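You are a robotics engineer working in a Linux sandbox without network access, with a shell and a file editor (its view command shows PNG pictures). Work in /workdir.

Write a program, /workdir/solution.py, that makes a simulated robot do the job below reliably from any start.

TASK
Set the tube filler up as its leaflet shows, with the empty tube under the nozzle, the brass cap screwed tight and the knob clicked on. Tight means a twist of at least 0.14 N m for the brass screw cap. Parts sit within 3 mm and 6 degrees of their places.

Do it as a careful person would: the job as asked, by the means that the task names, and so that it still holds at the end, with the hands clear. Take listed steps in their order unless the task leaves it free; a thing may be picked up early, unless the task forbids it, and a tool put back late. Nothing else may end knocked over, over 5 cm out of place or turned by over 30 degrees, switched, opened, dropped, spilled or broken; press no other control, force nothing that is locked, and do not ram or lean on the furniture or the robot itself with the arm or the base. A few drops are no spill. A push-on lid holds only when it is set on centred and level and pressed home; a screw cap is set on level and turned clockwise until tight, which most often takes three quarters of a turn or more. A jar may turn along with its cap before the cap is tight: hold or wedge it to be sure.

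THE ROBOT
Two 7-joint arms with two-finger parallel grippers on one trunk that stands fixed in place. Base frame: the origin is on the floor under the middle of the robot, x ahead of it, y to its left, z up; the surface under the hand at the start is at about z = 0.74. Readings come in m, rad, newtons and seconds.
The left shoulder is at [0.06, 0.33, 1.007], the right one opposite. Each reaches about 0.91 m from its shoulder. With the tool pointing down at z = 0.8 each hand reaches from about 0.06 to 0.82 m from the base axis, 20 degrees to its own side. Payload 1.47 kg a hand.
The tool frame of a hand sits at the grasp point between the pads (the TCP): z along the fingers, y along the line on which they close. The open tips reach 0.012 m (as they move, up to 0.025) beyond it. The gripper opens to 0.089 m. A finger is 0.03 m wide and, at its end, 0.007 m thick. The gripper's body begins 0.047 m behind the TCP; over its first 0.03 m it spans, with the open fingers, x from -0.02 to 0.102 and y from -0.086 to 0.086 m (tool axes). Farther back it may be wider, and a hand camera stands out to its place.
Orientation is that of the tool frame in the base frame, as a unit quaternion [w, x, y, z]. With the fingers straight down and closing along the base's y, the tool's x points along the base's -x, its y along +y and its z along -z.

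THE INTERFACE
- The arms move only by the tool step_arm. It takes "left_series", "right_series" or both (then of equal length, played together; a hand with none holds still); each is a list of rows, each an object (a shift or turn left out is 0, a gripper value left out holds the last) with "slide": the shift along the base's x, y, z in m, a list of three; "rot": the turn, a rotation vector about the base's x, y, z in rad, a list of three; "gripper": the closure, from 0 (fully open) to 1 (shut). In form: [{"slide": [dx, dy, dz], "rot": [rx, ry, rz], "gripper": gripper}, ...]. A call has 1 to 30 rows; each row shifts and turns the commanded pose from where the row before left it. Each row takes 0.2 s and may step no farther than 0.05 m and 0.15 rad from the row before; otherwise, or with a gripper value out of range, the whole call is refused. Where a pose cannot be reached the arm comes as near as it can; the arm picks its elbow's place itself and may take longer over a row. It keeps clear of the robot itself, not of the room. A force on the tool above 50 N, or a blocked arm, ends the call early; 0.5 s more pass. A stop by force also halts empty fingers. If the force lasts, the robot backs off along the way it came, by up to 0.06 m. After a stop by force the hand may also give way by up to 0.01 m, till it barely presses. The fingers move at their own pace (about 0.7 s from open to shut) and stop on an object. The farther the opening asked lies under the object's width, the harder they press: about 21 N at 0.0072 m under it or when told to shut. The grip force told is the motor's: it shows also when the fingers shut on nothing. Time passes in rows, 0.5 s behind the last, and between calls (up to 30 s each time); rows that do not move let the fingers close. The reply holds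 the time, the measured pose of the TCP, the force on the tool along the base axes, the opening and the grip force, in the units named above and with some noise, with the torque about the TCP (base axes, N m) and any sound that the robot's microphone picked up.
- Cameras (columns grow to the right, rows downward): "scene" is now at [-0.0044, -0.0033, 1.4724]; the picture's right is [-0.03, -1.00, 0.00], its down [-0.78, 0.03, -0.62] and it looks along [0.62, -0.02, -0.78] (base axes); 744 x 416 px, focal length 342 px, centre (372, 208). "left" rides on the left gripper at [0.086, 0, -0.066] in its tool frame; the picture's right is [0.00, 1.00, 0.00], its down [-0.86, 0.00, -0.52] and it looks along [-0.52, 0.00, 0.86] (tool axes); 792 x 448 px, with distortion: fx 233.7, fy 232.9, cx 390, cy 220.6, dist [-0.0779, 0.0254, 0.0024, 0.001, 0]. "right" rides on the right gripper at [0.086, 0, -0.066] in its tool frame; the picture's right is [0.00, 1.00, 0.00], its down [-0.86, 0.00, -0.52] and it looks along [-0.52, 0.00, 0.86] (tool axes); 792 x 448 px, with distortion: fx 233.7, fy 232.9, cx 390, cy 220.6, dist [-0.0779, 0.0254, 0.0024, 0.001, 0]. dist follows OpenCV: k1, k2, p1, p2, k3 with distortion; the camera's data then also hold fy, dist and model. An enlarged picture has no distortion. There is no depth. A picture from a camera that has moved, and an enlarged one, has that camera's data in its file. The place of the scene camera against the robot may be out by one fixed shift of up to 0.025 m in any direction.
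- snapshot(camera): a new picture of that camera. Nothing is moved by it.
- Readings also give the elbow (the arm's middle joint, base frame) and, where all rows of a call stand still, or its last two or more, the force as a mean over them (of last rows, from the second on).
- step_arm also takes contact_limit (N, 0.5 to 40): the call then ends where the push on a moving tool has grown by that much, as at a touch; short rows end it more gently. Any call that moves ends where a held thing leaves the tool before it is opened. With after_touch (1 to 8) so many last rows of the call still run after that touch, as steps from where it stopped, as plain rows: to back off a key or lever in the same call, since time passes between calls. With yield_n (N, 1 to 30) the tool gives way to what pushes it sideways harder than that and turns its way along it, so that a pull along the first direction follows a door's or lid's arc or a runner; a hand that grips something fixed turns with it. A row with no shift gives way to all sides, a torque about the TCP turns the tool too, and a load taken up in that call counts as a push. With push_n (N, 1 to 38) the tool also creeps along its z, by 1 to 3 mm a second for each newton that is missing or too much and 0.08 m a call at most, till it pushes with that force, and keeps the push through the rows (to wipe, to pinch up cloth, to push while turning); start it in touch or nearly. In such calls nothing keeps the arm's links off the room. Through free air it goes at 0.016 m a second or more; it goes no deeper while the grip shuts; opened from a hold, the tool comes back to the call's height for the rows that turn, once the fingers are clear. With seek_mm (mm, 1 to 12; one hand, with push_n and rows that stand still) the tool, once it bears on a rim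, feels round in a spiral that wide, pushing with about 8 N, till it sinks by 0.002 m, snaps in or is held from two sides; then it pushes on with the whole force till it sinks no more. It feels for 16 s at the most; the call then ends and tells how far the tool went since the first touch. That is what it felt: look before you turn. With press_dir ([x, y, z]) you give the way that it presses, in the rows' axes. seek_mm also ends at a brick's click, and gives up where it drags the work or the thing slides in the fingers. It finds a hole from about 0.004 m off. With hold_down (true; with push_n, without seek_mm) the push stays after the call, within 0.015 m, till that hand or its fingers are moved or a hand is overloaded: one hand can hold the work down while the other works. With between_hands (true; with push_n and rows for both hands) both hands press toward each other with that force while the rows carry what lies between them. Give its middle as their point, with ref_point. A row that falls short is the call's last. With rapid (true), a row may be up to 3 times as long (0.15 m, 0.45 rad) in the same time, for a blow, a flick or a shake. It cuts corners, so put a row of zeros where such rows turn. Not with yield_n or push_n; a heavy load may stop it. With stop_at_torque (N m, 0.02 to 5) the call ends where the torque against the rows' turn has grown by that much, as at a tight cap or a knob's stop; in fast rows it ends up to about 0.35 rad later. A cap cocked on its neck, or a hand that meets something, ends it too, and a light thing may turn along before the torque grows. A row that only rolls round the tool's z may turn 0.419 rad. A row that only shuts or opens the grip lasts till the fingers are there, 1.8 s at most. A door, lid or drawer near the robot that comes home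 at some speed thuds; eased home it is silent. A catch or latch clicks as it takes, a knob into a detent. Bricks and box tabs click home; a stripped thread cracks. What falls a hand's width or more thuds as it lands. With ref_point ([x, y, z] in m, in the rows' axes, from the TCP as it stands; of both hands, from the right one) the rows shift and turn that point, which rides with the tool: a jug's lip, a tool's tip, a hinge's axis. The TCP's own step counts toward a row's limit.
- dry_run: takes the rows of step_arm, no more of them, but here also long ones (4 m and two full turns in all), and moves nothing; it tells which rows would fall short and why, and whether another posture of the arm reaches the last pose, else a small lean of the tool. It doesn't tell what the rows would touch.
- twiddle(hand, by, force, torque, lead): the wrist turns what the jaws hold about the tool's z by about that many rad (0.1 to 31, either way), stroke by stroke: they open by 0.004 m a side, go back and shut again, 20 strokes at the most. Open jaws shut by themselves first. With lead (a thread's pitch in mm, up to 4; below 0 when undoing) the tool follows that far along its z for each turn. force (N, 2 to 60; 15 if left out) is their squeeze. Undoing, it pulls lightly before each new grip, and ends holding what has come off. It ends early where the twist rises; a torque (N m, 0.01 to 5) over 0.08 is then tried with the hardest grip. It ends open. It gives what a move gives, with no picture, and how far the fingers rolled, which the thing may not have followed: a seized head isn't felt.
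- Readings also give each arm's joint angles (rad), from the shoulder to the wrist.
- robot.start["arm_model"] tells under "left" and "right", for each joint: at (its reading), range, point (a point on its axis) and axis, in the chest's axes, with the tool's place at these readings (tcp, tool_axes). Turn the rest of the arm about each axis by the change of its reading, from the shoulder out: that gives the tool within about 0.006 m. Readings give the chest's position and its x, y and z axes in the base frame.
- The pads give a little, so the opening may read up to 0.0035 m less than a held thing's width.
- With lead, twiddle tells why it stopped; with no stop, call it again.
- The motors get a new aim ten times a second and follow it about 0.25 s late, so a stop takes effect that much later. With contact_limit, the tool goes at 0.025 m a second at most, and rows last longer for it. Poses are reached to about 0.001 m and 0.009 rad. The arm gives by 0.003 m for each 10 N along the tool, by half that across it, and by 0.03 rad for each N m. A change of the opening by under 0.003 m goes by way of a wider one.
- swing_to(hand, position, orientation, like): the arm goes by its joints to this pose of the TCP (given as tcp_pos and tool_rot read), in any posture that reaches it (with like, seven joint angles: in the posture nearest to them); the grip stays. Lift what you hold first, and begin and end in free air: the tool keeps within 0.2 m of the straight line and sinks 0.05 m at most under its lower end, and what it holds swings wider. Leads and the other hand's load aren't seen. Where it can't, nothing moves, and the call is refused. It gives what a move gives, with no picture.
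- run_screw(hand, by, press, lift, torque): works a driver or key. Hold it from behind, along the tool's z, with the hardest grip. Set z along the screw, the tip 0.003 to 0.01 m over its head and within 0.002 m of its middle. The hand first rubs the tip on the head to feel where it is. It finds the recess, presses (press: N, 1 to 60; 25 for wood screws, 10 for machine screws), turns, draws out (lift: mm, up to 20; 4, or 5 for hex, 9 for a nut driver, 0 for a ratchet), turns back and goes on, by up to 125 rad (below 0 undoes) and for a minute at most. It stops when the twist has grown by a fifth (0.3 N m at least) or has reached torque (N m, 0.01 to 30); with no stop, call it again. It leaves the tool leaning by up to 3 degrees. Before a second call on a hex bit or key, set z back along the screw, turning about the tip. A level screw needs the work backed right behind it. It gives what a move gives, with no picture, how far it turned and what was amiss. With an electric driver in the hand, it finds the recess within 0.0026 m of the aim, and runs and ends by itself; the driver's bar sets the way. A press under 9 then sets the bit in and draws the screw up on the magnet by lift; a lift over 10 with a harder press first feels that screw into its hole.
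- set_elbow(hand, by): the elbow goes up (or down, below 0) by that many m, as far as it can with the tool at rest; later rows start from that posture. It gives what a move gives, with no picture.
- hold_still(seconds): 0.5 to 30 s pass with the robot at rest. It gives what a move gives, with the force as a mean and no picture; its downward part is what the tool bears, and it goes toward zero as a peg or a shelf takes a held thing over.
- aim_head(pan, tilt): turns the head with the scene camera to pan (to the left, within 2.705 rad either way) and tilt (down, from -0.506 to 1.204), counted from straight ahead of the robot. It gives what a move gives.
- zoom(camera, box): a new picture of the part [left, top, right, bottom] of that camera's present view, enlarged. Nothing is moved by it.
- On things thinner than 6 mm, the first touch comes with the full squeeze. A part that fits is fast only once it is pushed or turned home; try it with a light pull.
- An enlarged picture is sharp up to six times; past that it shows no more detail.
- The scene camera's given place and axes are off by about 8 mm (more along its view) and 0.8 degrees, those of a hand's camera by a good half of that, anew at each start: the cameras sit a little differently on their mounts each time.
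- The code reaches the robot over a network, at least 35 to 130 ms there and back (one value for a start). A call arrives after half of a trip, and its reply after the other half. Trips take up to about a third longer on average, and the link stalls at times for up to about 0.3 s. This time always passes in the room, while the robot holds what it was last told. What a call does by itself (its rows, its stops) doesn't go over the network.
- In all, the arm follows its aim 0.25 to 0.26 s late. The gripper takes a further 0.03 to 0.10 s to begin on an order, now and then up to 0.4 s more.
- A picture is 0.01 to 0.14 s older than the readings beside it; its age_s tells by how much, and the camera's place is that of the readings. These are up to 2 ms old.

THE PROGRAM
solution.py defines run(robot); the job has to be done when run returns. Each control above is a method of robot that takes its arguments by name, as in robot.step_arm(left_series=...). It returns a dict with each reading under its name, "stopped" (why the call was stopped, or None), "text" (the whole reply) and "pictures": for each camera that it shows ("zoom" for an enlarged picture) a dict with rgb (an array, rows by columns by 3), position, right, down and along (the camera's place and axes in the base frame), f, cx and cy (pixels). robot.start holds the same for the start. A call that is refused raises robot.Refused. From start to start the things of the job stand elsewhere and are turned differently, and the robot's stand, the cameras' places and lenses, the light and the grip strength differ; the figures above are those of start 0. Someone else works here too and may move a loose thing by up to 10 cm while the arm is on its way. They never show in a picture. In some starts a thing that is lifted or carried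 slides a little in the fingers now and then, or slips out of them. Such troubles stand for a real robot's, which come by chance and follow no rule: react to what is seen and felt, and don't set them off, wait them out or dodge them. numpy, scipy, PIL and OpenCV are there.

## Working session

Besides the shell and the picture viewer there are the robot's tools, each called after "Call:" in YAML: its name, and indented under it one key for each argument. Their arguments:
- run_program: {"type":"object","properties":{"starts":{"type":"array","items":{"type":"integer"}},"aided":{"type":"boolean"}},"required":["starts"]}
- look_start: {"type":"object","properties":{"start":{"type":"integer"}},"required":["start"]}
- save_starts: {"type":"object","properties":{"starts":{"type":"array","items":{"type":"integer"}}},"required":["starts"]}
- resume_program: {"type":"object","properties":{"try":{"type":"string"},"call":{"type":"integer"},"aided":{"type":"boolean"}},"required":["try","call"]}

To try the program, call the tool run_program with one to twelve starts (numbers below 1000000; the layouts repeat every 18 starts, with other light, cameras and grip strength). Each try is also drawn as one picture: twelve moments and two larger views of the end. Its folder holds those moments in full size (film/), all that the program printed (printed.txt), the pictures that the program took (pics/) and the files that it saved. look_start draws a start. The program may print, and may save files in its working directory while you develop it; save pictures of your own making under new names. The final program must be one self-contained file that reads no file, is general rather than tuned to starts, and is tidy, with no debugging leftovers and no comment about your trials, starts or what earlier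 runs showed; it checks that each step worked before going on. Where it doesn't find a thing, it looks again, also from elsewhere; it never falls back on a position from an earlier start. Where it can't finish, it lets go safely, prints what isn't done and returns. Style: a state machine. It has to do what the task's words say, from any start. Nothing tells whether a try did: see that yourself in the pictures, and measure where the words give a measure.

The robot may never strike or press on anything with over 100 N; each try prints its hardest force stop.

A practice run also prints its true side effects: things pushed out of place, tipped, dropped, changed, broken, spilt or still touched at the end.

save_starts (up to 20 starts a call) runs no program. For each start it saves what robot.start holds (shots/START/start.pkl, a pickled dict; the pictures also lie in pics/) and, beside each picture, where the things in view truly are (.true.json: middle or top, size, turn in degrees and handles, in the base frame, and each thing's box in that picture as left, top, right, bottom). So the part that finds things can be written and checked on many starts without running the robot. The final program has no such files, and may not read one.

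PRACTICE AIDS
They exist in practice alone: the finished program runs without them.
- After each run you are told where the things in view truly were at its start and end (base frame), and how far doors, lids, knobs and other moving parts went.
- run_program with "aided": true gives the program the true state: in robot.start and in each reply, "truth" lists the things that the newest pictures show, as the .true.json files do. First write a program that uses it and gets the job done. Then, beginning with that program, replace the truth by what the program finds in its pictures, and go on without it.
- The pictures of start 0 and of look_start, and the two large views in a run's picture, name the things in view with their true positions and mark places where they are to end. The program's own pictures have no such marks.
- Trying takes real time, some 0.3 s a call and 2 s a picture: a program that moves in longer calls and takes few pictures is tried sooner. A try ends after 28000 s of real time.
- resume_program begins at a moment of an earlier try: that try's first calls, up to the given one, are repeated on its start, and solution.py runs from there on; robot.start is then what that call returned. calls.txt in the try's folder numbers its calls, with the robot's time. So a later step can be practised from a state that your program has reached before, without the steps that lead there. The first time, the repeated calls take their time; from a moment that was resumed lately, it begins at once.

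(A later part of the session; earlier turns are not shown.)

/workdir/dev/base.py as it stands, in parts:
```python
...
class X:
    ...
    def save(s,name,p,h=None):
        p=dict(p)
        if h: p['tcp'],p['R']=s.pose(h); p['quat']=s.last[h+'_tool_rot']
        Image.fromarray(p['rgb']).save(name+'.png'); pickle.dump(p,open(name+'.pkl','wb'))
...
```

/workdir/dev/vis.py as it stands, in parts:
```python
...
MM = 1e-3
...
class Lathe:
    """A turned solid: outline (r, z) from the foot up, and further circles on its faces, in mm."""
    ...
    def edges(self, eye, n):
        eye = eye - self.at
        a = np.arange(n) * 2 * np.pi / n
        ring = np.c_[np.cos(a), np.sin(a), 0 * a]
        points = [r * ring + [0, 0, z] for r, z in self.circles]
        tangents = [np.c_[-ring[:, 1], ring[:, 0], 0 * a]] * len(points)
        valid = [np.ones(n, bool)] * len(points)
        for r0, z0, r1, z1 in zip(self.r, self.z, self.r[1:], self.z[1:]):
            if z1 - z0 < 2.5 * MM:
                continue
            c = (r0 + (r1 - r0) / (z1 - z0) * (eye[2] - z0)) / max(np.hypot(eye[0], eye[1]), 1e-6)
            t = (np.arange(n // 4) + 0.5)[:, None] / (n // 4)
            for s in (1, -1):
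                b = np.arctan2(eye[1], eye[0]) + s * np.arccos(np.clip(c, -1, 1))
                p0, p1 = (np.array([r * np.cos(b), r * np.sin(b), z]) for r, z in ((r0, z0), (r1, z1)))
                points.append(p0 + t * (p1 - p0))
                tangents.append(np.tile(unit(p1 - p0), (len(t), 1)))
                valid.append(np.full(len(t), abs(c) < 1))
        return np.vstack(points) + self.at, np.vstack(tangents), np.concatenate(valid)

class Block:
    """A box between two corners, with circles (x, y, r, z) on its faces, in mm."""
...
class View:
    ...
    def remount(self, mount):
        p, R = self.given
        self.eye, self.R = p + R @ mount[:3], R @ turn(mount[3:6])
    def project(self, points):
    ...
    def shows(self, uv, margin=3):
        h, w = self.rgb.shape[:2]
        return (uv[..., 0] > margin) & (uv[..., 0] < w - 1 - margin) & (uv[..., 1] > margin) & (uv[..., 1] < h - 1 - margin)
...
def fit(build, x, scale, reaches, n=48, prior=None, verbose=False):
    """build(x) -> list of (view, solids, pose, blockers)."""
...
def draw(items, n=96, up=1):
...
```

View /tmp/a.png

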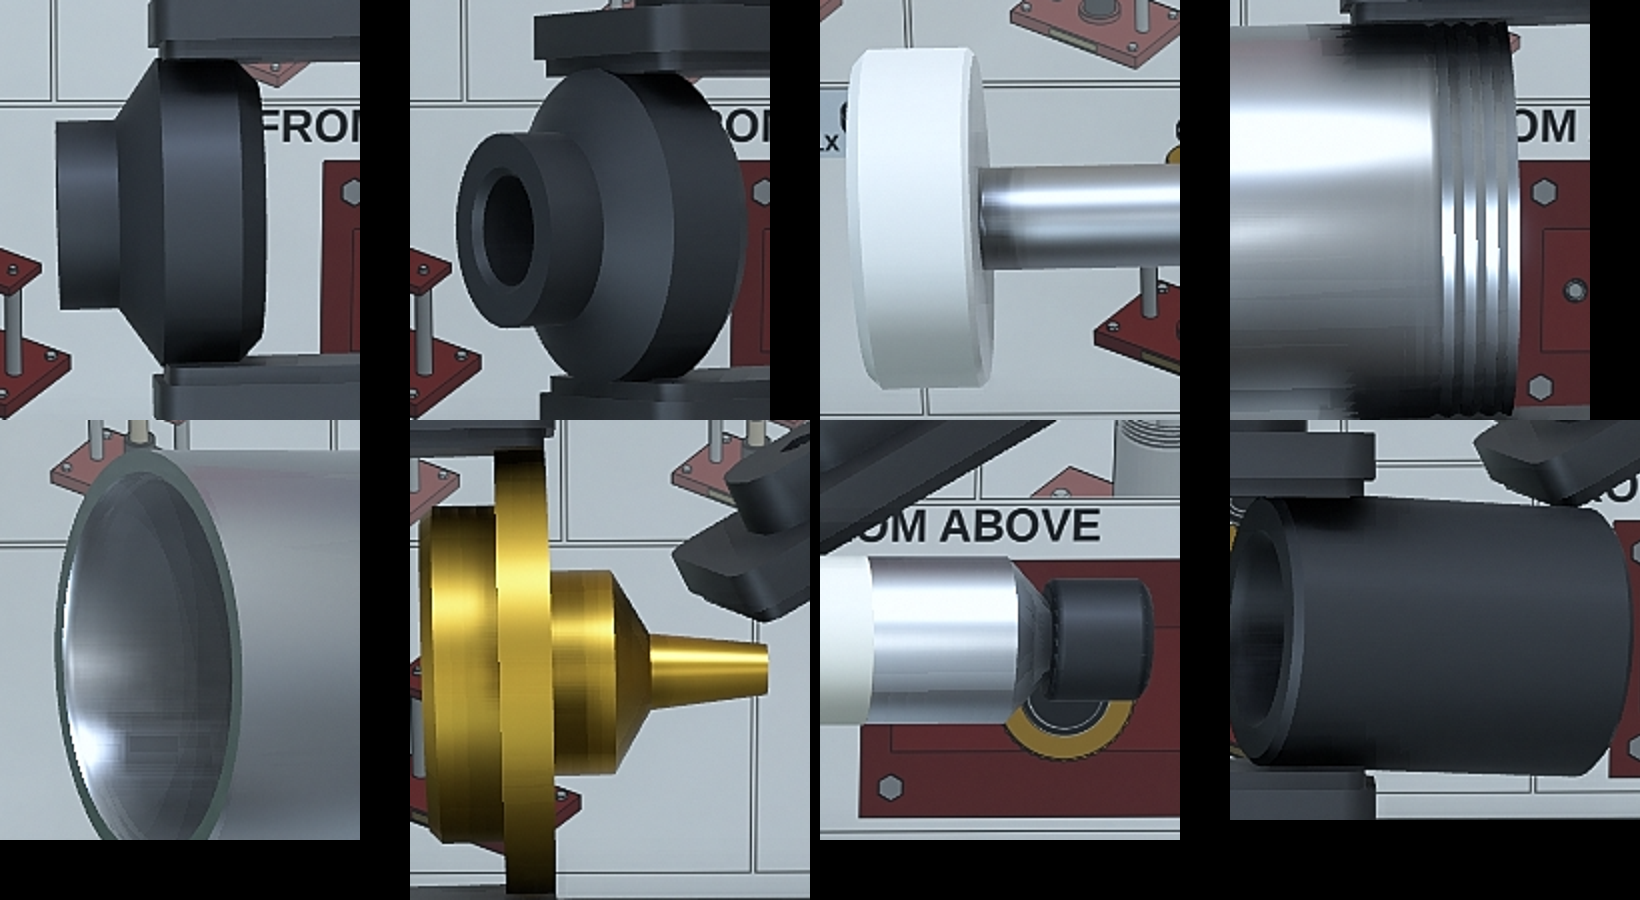

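```bash
cd /workdir; cat > /tmp/g.py <<'E'
import sys; sys.path.insert(0,'/workdir/dev')
from vis import *; import pickle,time,glob
from PIL import Image
np.set_printoptions(precision=2,suppress=True,linewidth=160)
C=Rotation.from_matrix(np.array([[0,1,0],[-0.8545,0,-0.5195],[-0.5195,0,0.8545]]).T).as_matrix()
M={'left':np.array([1.635,0.438,2.105,2.028,6.832,-1.641])*MM,'right':np.array([-1.954,0.861,-3.003,5.21,13.54,-1.014])*MM}
def load(f,h):
    v=View(pickle.load(open(f,'rb'))); v.given=(v.pic['tcp']+v.pic['R']@[0.086,0,-0.066],v.pic['R']@C); v.remount(M[h]); v.h=h; return v
CAL=[load(f'/workdir/runs/005_start0/cal_{h}_{k}.pkl',h) for h in M for k in range(9)]
R4='/workdir/runs/004_start0/'
fing=[Block((-16,s*44-12*(s<0),-60),(16,s*44+12*(s>0),14)) for s in (1,-1)]
shapes={
'socket':(lambda g:[Lathe([(15,0),(16,1),(16,g[0]),(g[1],42)],[(g[2],42)])],[41,15,11],(.676,.144,.74),[('noz','left')]),
'nozzle':(lambda g:[Lathe([(3,0),(4.5,14),(12,18.5),(12,g[0]),(26,g[0]),(26,g[1]),(g[2],g[1]),(g[2],g[3]),(g[4],g[5])],[(g[6],g[5])])],[26,32,19.5,39.5,18,41,2],(.636,.084,.74),[('noz','left')]),
'cap':(lambda g:[Lathe([(g[0],0),(g[0],g[1]),(g[2],g[3])],[(g[4],g[3])])],[27.8,14,27,15,6.7],(.42,-.032,.74),[('cap','left')]),
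'knob':(lambda g:[Lathe([(11,0),(11,7.3),(18,g[0]),(18,g[1]),(g[2],g[3])])],[12.5,21.5,15,24],(.506,-.084,.74),[('knob','right'),('piston','right')]),
'piston':(lambda g:[Lathe([(g[0]-1,0),(g[0],1),(g[0],g[1]-1),(g[0]-1,g[1]),(g[2],g[1]),(g[2],g[3]),(g[4],82)],skip=(0,3))],[19.6,14,6.1,81,5],(.428,-.157,.74),[('piston','right')]),
'barrel':(lambda g:[Lathe([(23,0),(23,g[0]),(g[1],g[0]),(g[1],g[3])],[(g[2],g[3])],skip=(2,))],[52,22.7,20.2,62],(.725,-.079,.74),[('barrel','right')]),
'tube':(lambda g:[Lathe([(g[0],30),(g[0],g[1])],skip=(0,))],[10,82],(.489,.252,.744),[('rack','left')]),
'yoke':(lambda g:[Block((-24,-68,0),(24,68,8),[(0,g[0],g[1],8),(0,-g[0],g[1],8),(0,0,g[2],8)])],[55,5,12.6],(.584,.228,.752),[('yoke','left'),('rack','left')]),
'rack':(lambda g:[Block((-g[0],-g[1],0),(g[0],g[1],g[2]),[(0,g[3],g[4],g[2]),(0,g[5],g[6],g[2])])],[22,58,30,-27,12.6,30,10.6],(.489,.222,.74),[('rack','left')]),
}
ims=[]
for n,(mk,g,p,extra) in shapes.items():
    Vs=[load(R4+f+'.pkl',h) for f,h in extra]+[v for v in CAL if v.shows(v.project(np.array(p)+[0,0,.02]),20)]
    def b(x):
        S=mk(x[3:])
        return [(v,S,(np.array([x[0],x[1],p[2]+x[2]]),np.eye(3)),[(fing,(v.pic['tcp'],v.pic['R']))]) for v in Vs]
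    x,q,sd=fit(b,np.r_[p[:2],0,g],np.r_[.003,.003,.0005,np.ones(len(g))*(1e-3 if n!='rack' else 3)],[12,12,8,6,4,3])
    x,q,sd=fit(b,x,np.r_[.003,.003,.0005,np.ones(len(g))*1],[4,3,3,2,2,1.5])
    print(n,len(Vs),x[:3]*1000,x[3:],q.round(2))
    im=draw(b(x)[:1])[0]; u=Vs[0].project(np.array(p)+[0,0,.02]).astype(int); x0=np.clip(u[0]-250,0,292); ims.append(im[:,x0:x0+500])
Image.fromarray(np.vstack([np.hstack(ims[i:i+3]) for i in (0,3,6)])).save('/tmp/a.png')
E
python3 /tmp/g.py
```

```text
socket 8 [676.16 144.01  -0.14] [40.81 15.1  11.1 ] 0.66
nozzle 14 [635.69  83.58  -0.63] [26.42 32.13 19.65 39.45 18.14 39.93  1.78] 0.67
cap 11 [420.38 -32.16   0.23] [27.68 13.35 26.99 14.55  6.41] 0.69Traceback (most recent call last):
  File "/tmp/g.py", line 29, in <module>
    x,q,sd=fit(b,np.r_[p[:2],0,g],np.r_[.003,.003,.0005,np.ones(len(g))*(1e-3 if n!='rack' else 3)],[12,12,8,6,4,3])
           ~~~^^^^^^^^^^^^^^^^^^^^^^^^^^^^^^^^^^^^^^^^^^^^^^^^^^^^^^^^^^^^^^^^^^^^^^^^^^^^^^^^^^^^^^^^^^^^^^^^^^^^^^
  File "/workdir/dev/vis.py", line 157, in fit
    J = np.stack([(residual(x + 1e-3 * scale * e) - r) / 1e-3 for e in np.eye(len(x))], 1)
                   ~~~~~~~~^^^^^^^^^^^^^^^^^^^^^^
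  File "/workdir/dev/vis.py", line 154, in residual
    return np.concatenate([((view.project(edges(solids, pose, view.eye, n)[0][ok]) - target) * normal).sum(1)
                                          ~~~~~~~~~~~~~~~~~~~~~~~~~~~~~~~~~~~^^^^
IndexError: boolean index did not match indexed array along axis 0; size of axis is 336 but size of corresponding boolean axis is 312
```

View /tmp/a.png

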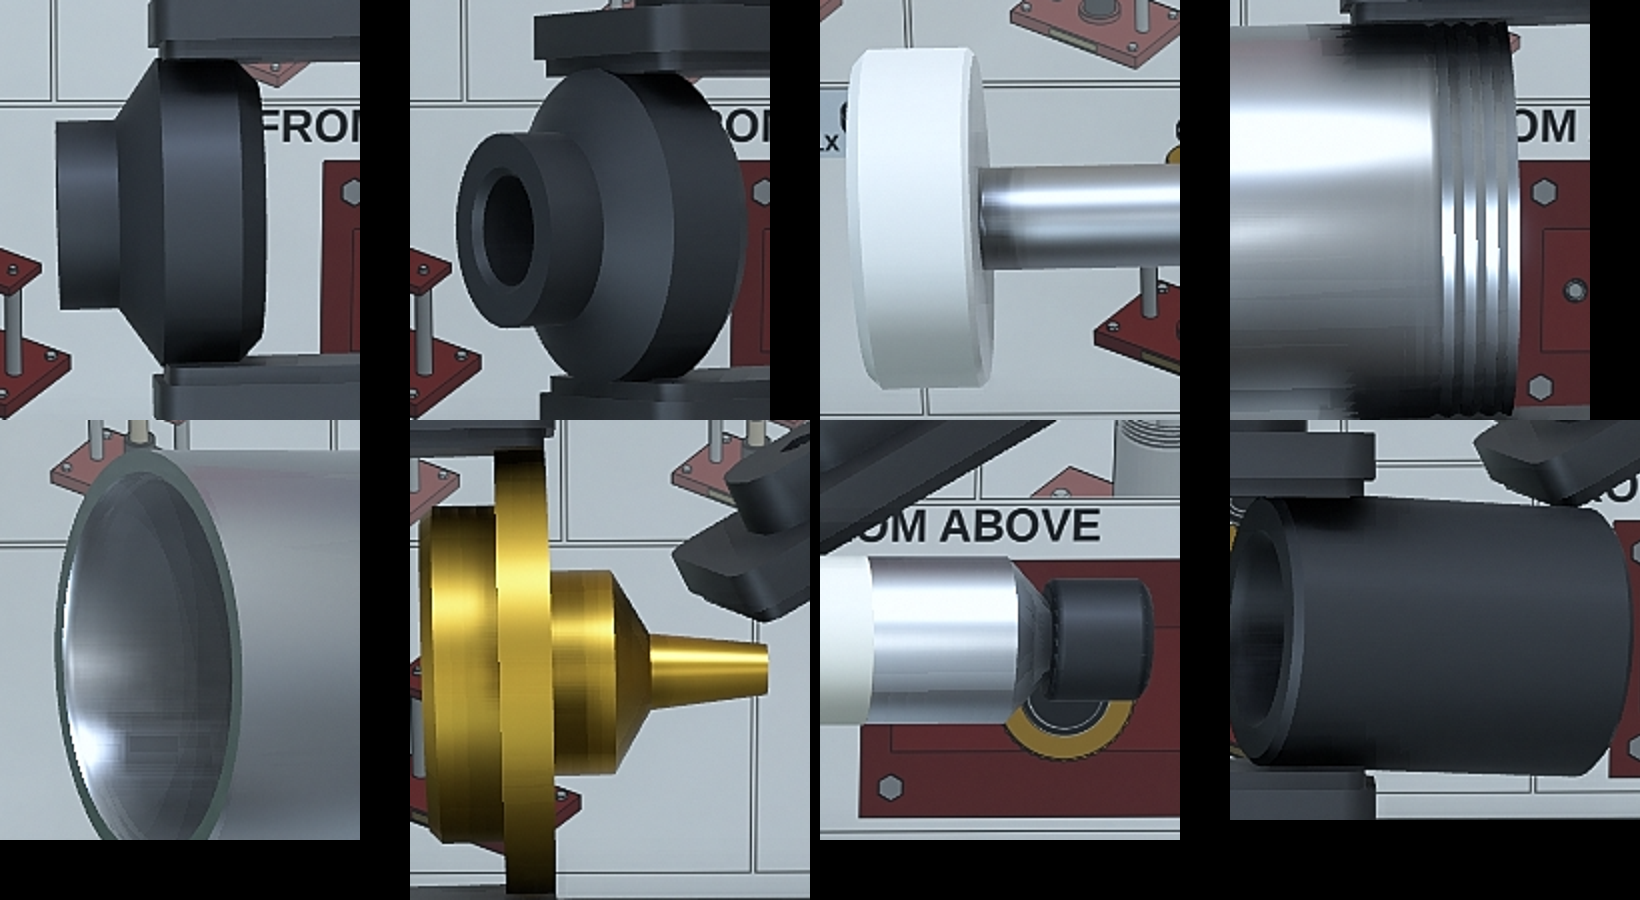

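```bash
cd /workdir; sed -i 's/if z1 - z0 < 2.5 \* MM:/if z1 - z0 < 3.3 * MM:/' dev/vis.py; sed -i "s/v.given=(v.pic\['tcp'\]+/v.given=(v.pic['tcp']+np.array([0,0,.00076*(h=='left')])+/" /tmp/g.py; python3 /tmp/g.py
```

```text
socket 8 [676.71 144.    -0.44] [40.79 14.97 11.08] 0.68
nozzle 14 [635.65  83.66  -0.25] [26.29 32.05 19.67 39.46 19.7  39.58  1.72] 0.77
cap 11 [420.4  -32.04   0.53] [27.78 13.3  26.93 14.41  6.42] 0.74
knob 16 [506.56 -84.5   -0.23] [11.99 20.81 14.94 23.93] 0.76
piston 4 [ 427.58 -157.57   -0.14] [19.6  14.05  5.96 81.03  4.77] 0.77
barrel 3 [724.49 -78.92   2.28] [52.16 23.03 20.72 61.18] 0.49
tube 4 [489.23 252.43  -0.86] [10.   81.95] 0.68
yoke 9 [583.78 228.58  -0.79] [55.13  4.4  12.47] 0.66
rack 12 [488.67 220.24  -0.08] [ 21.81  57.8   33.52 -27.95  12.82  32.2   10.98] 0.83
```

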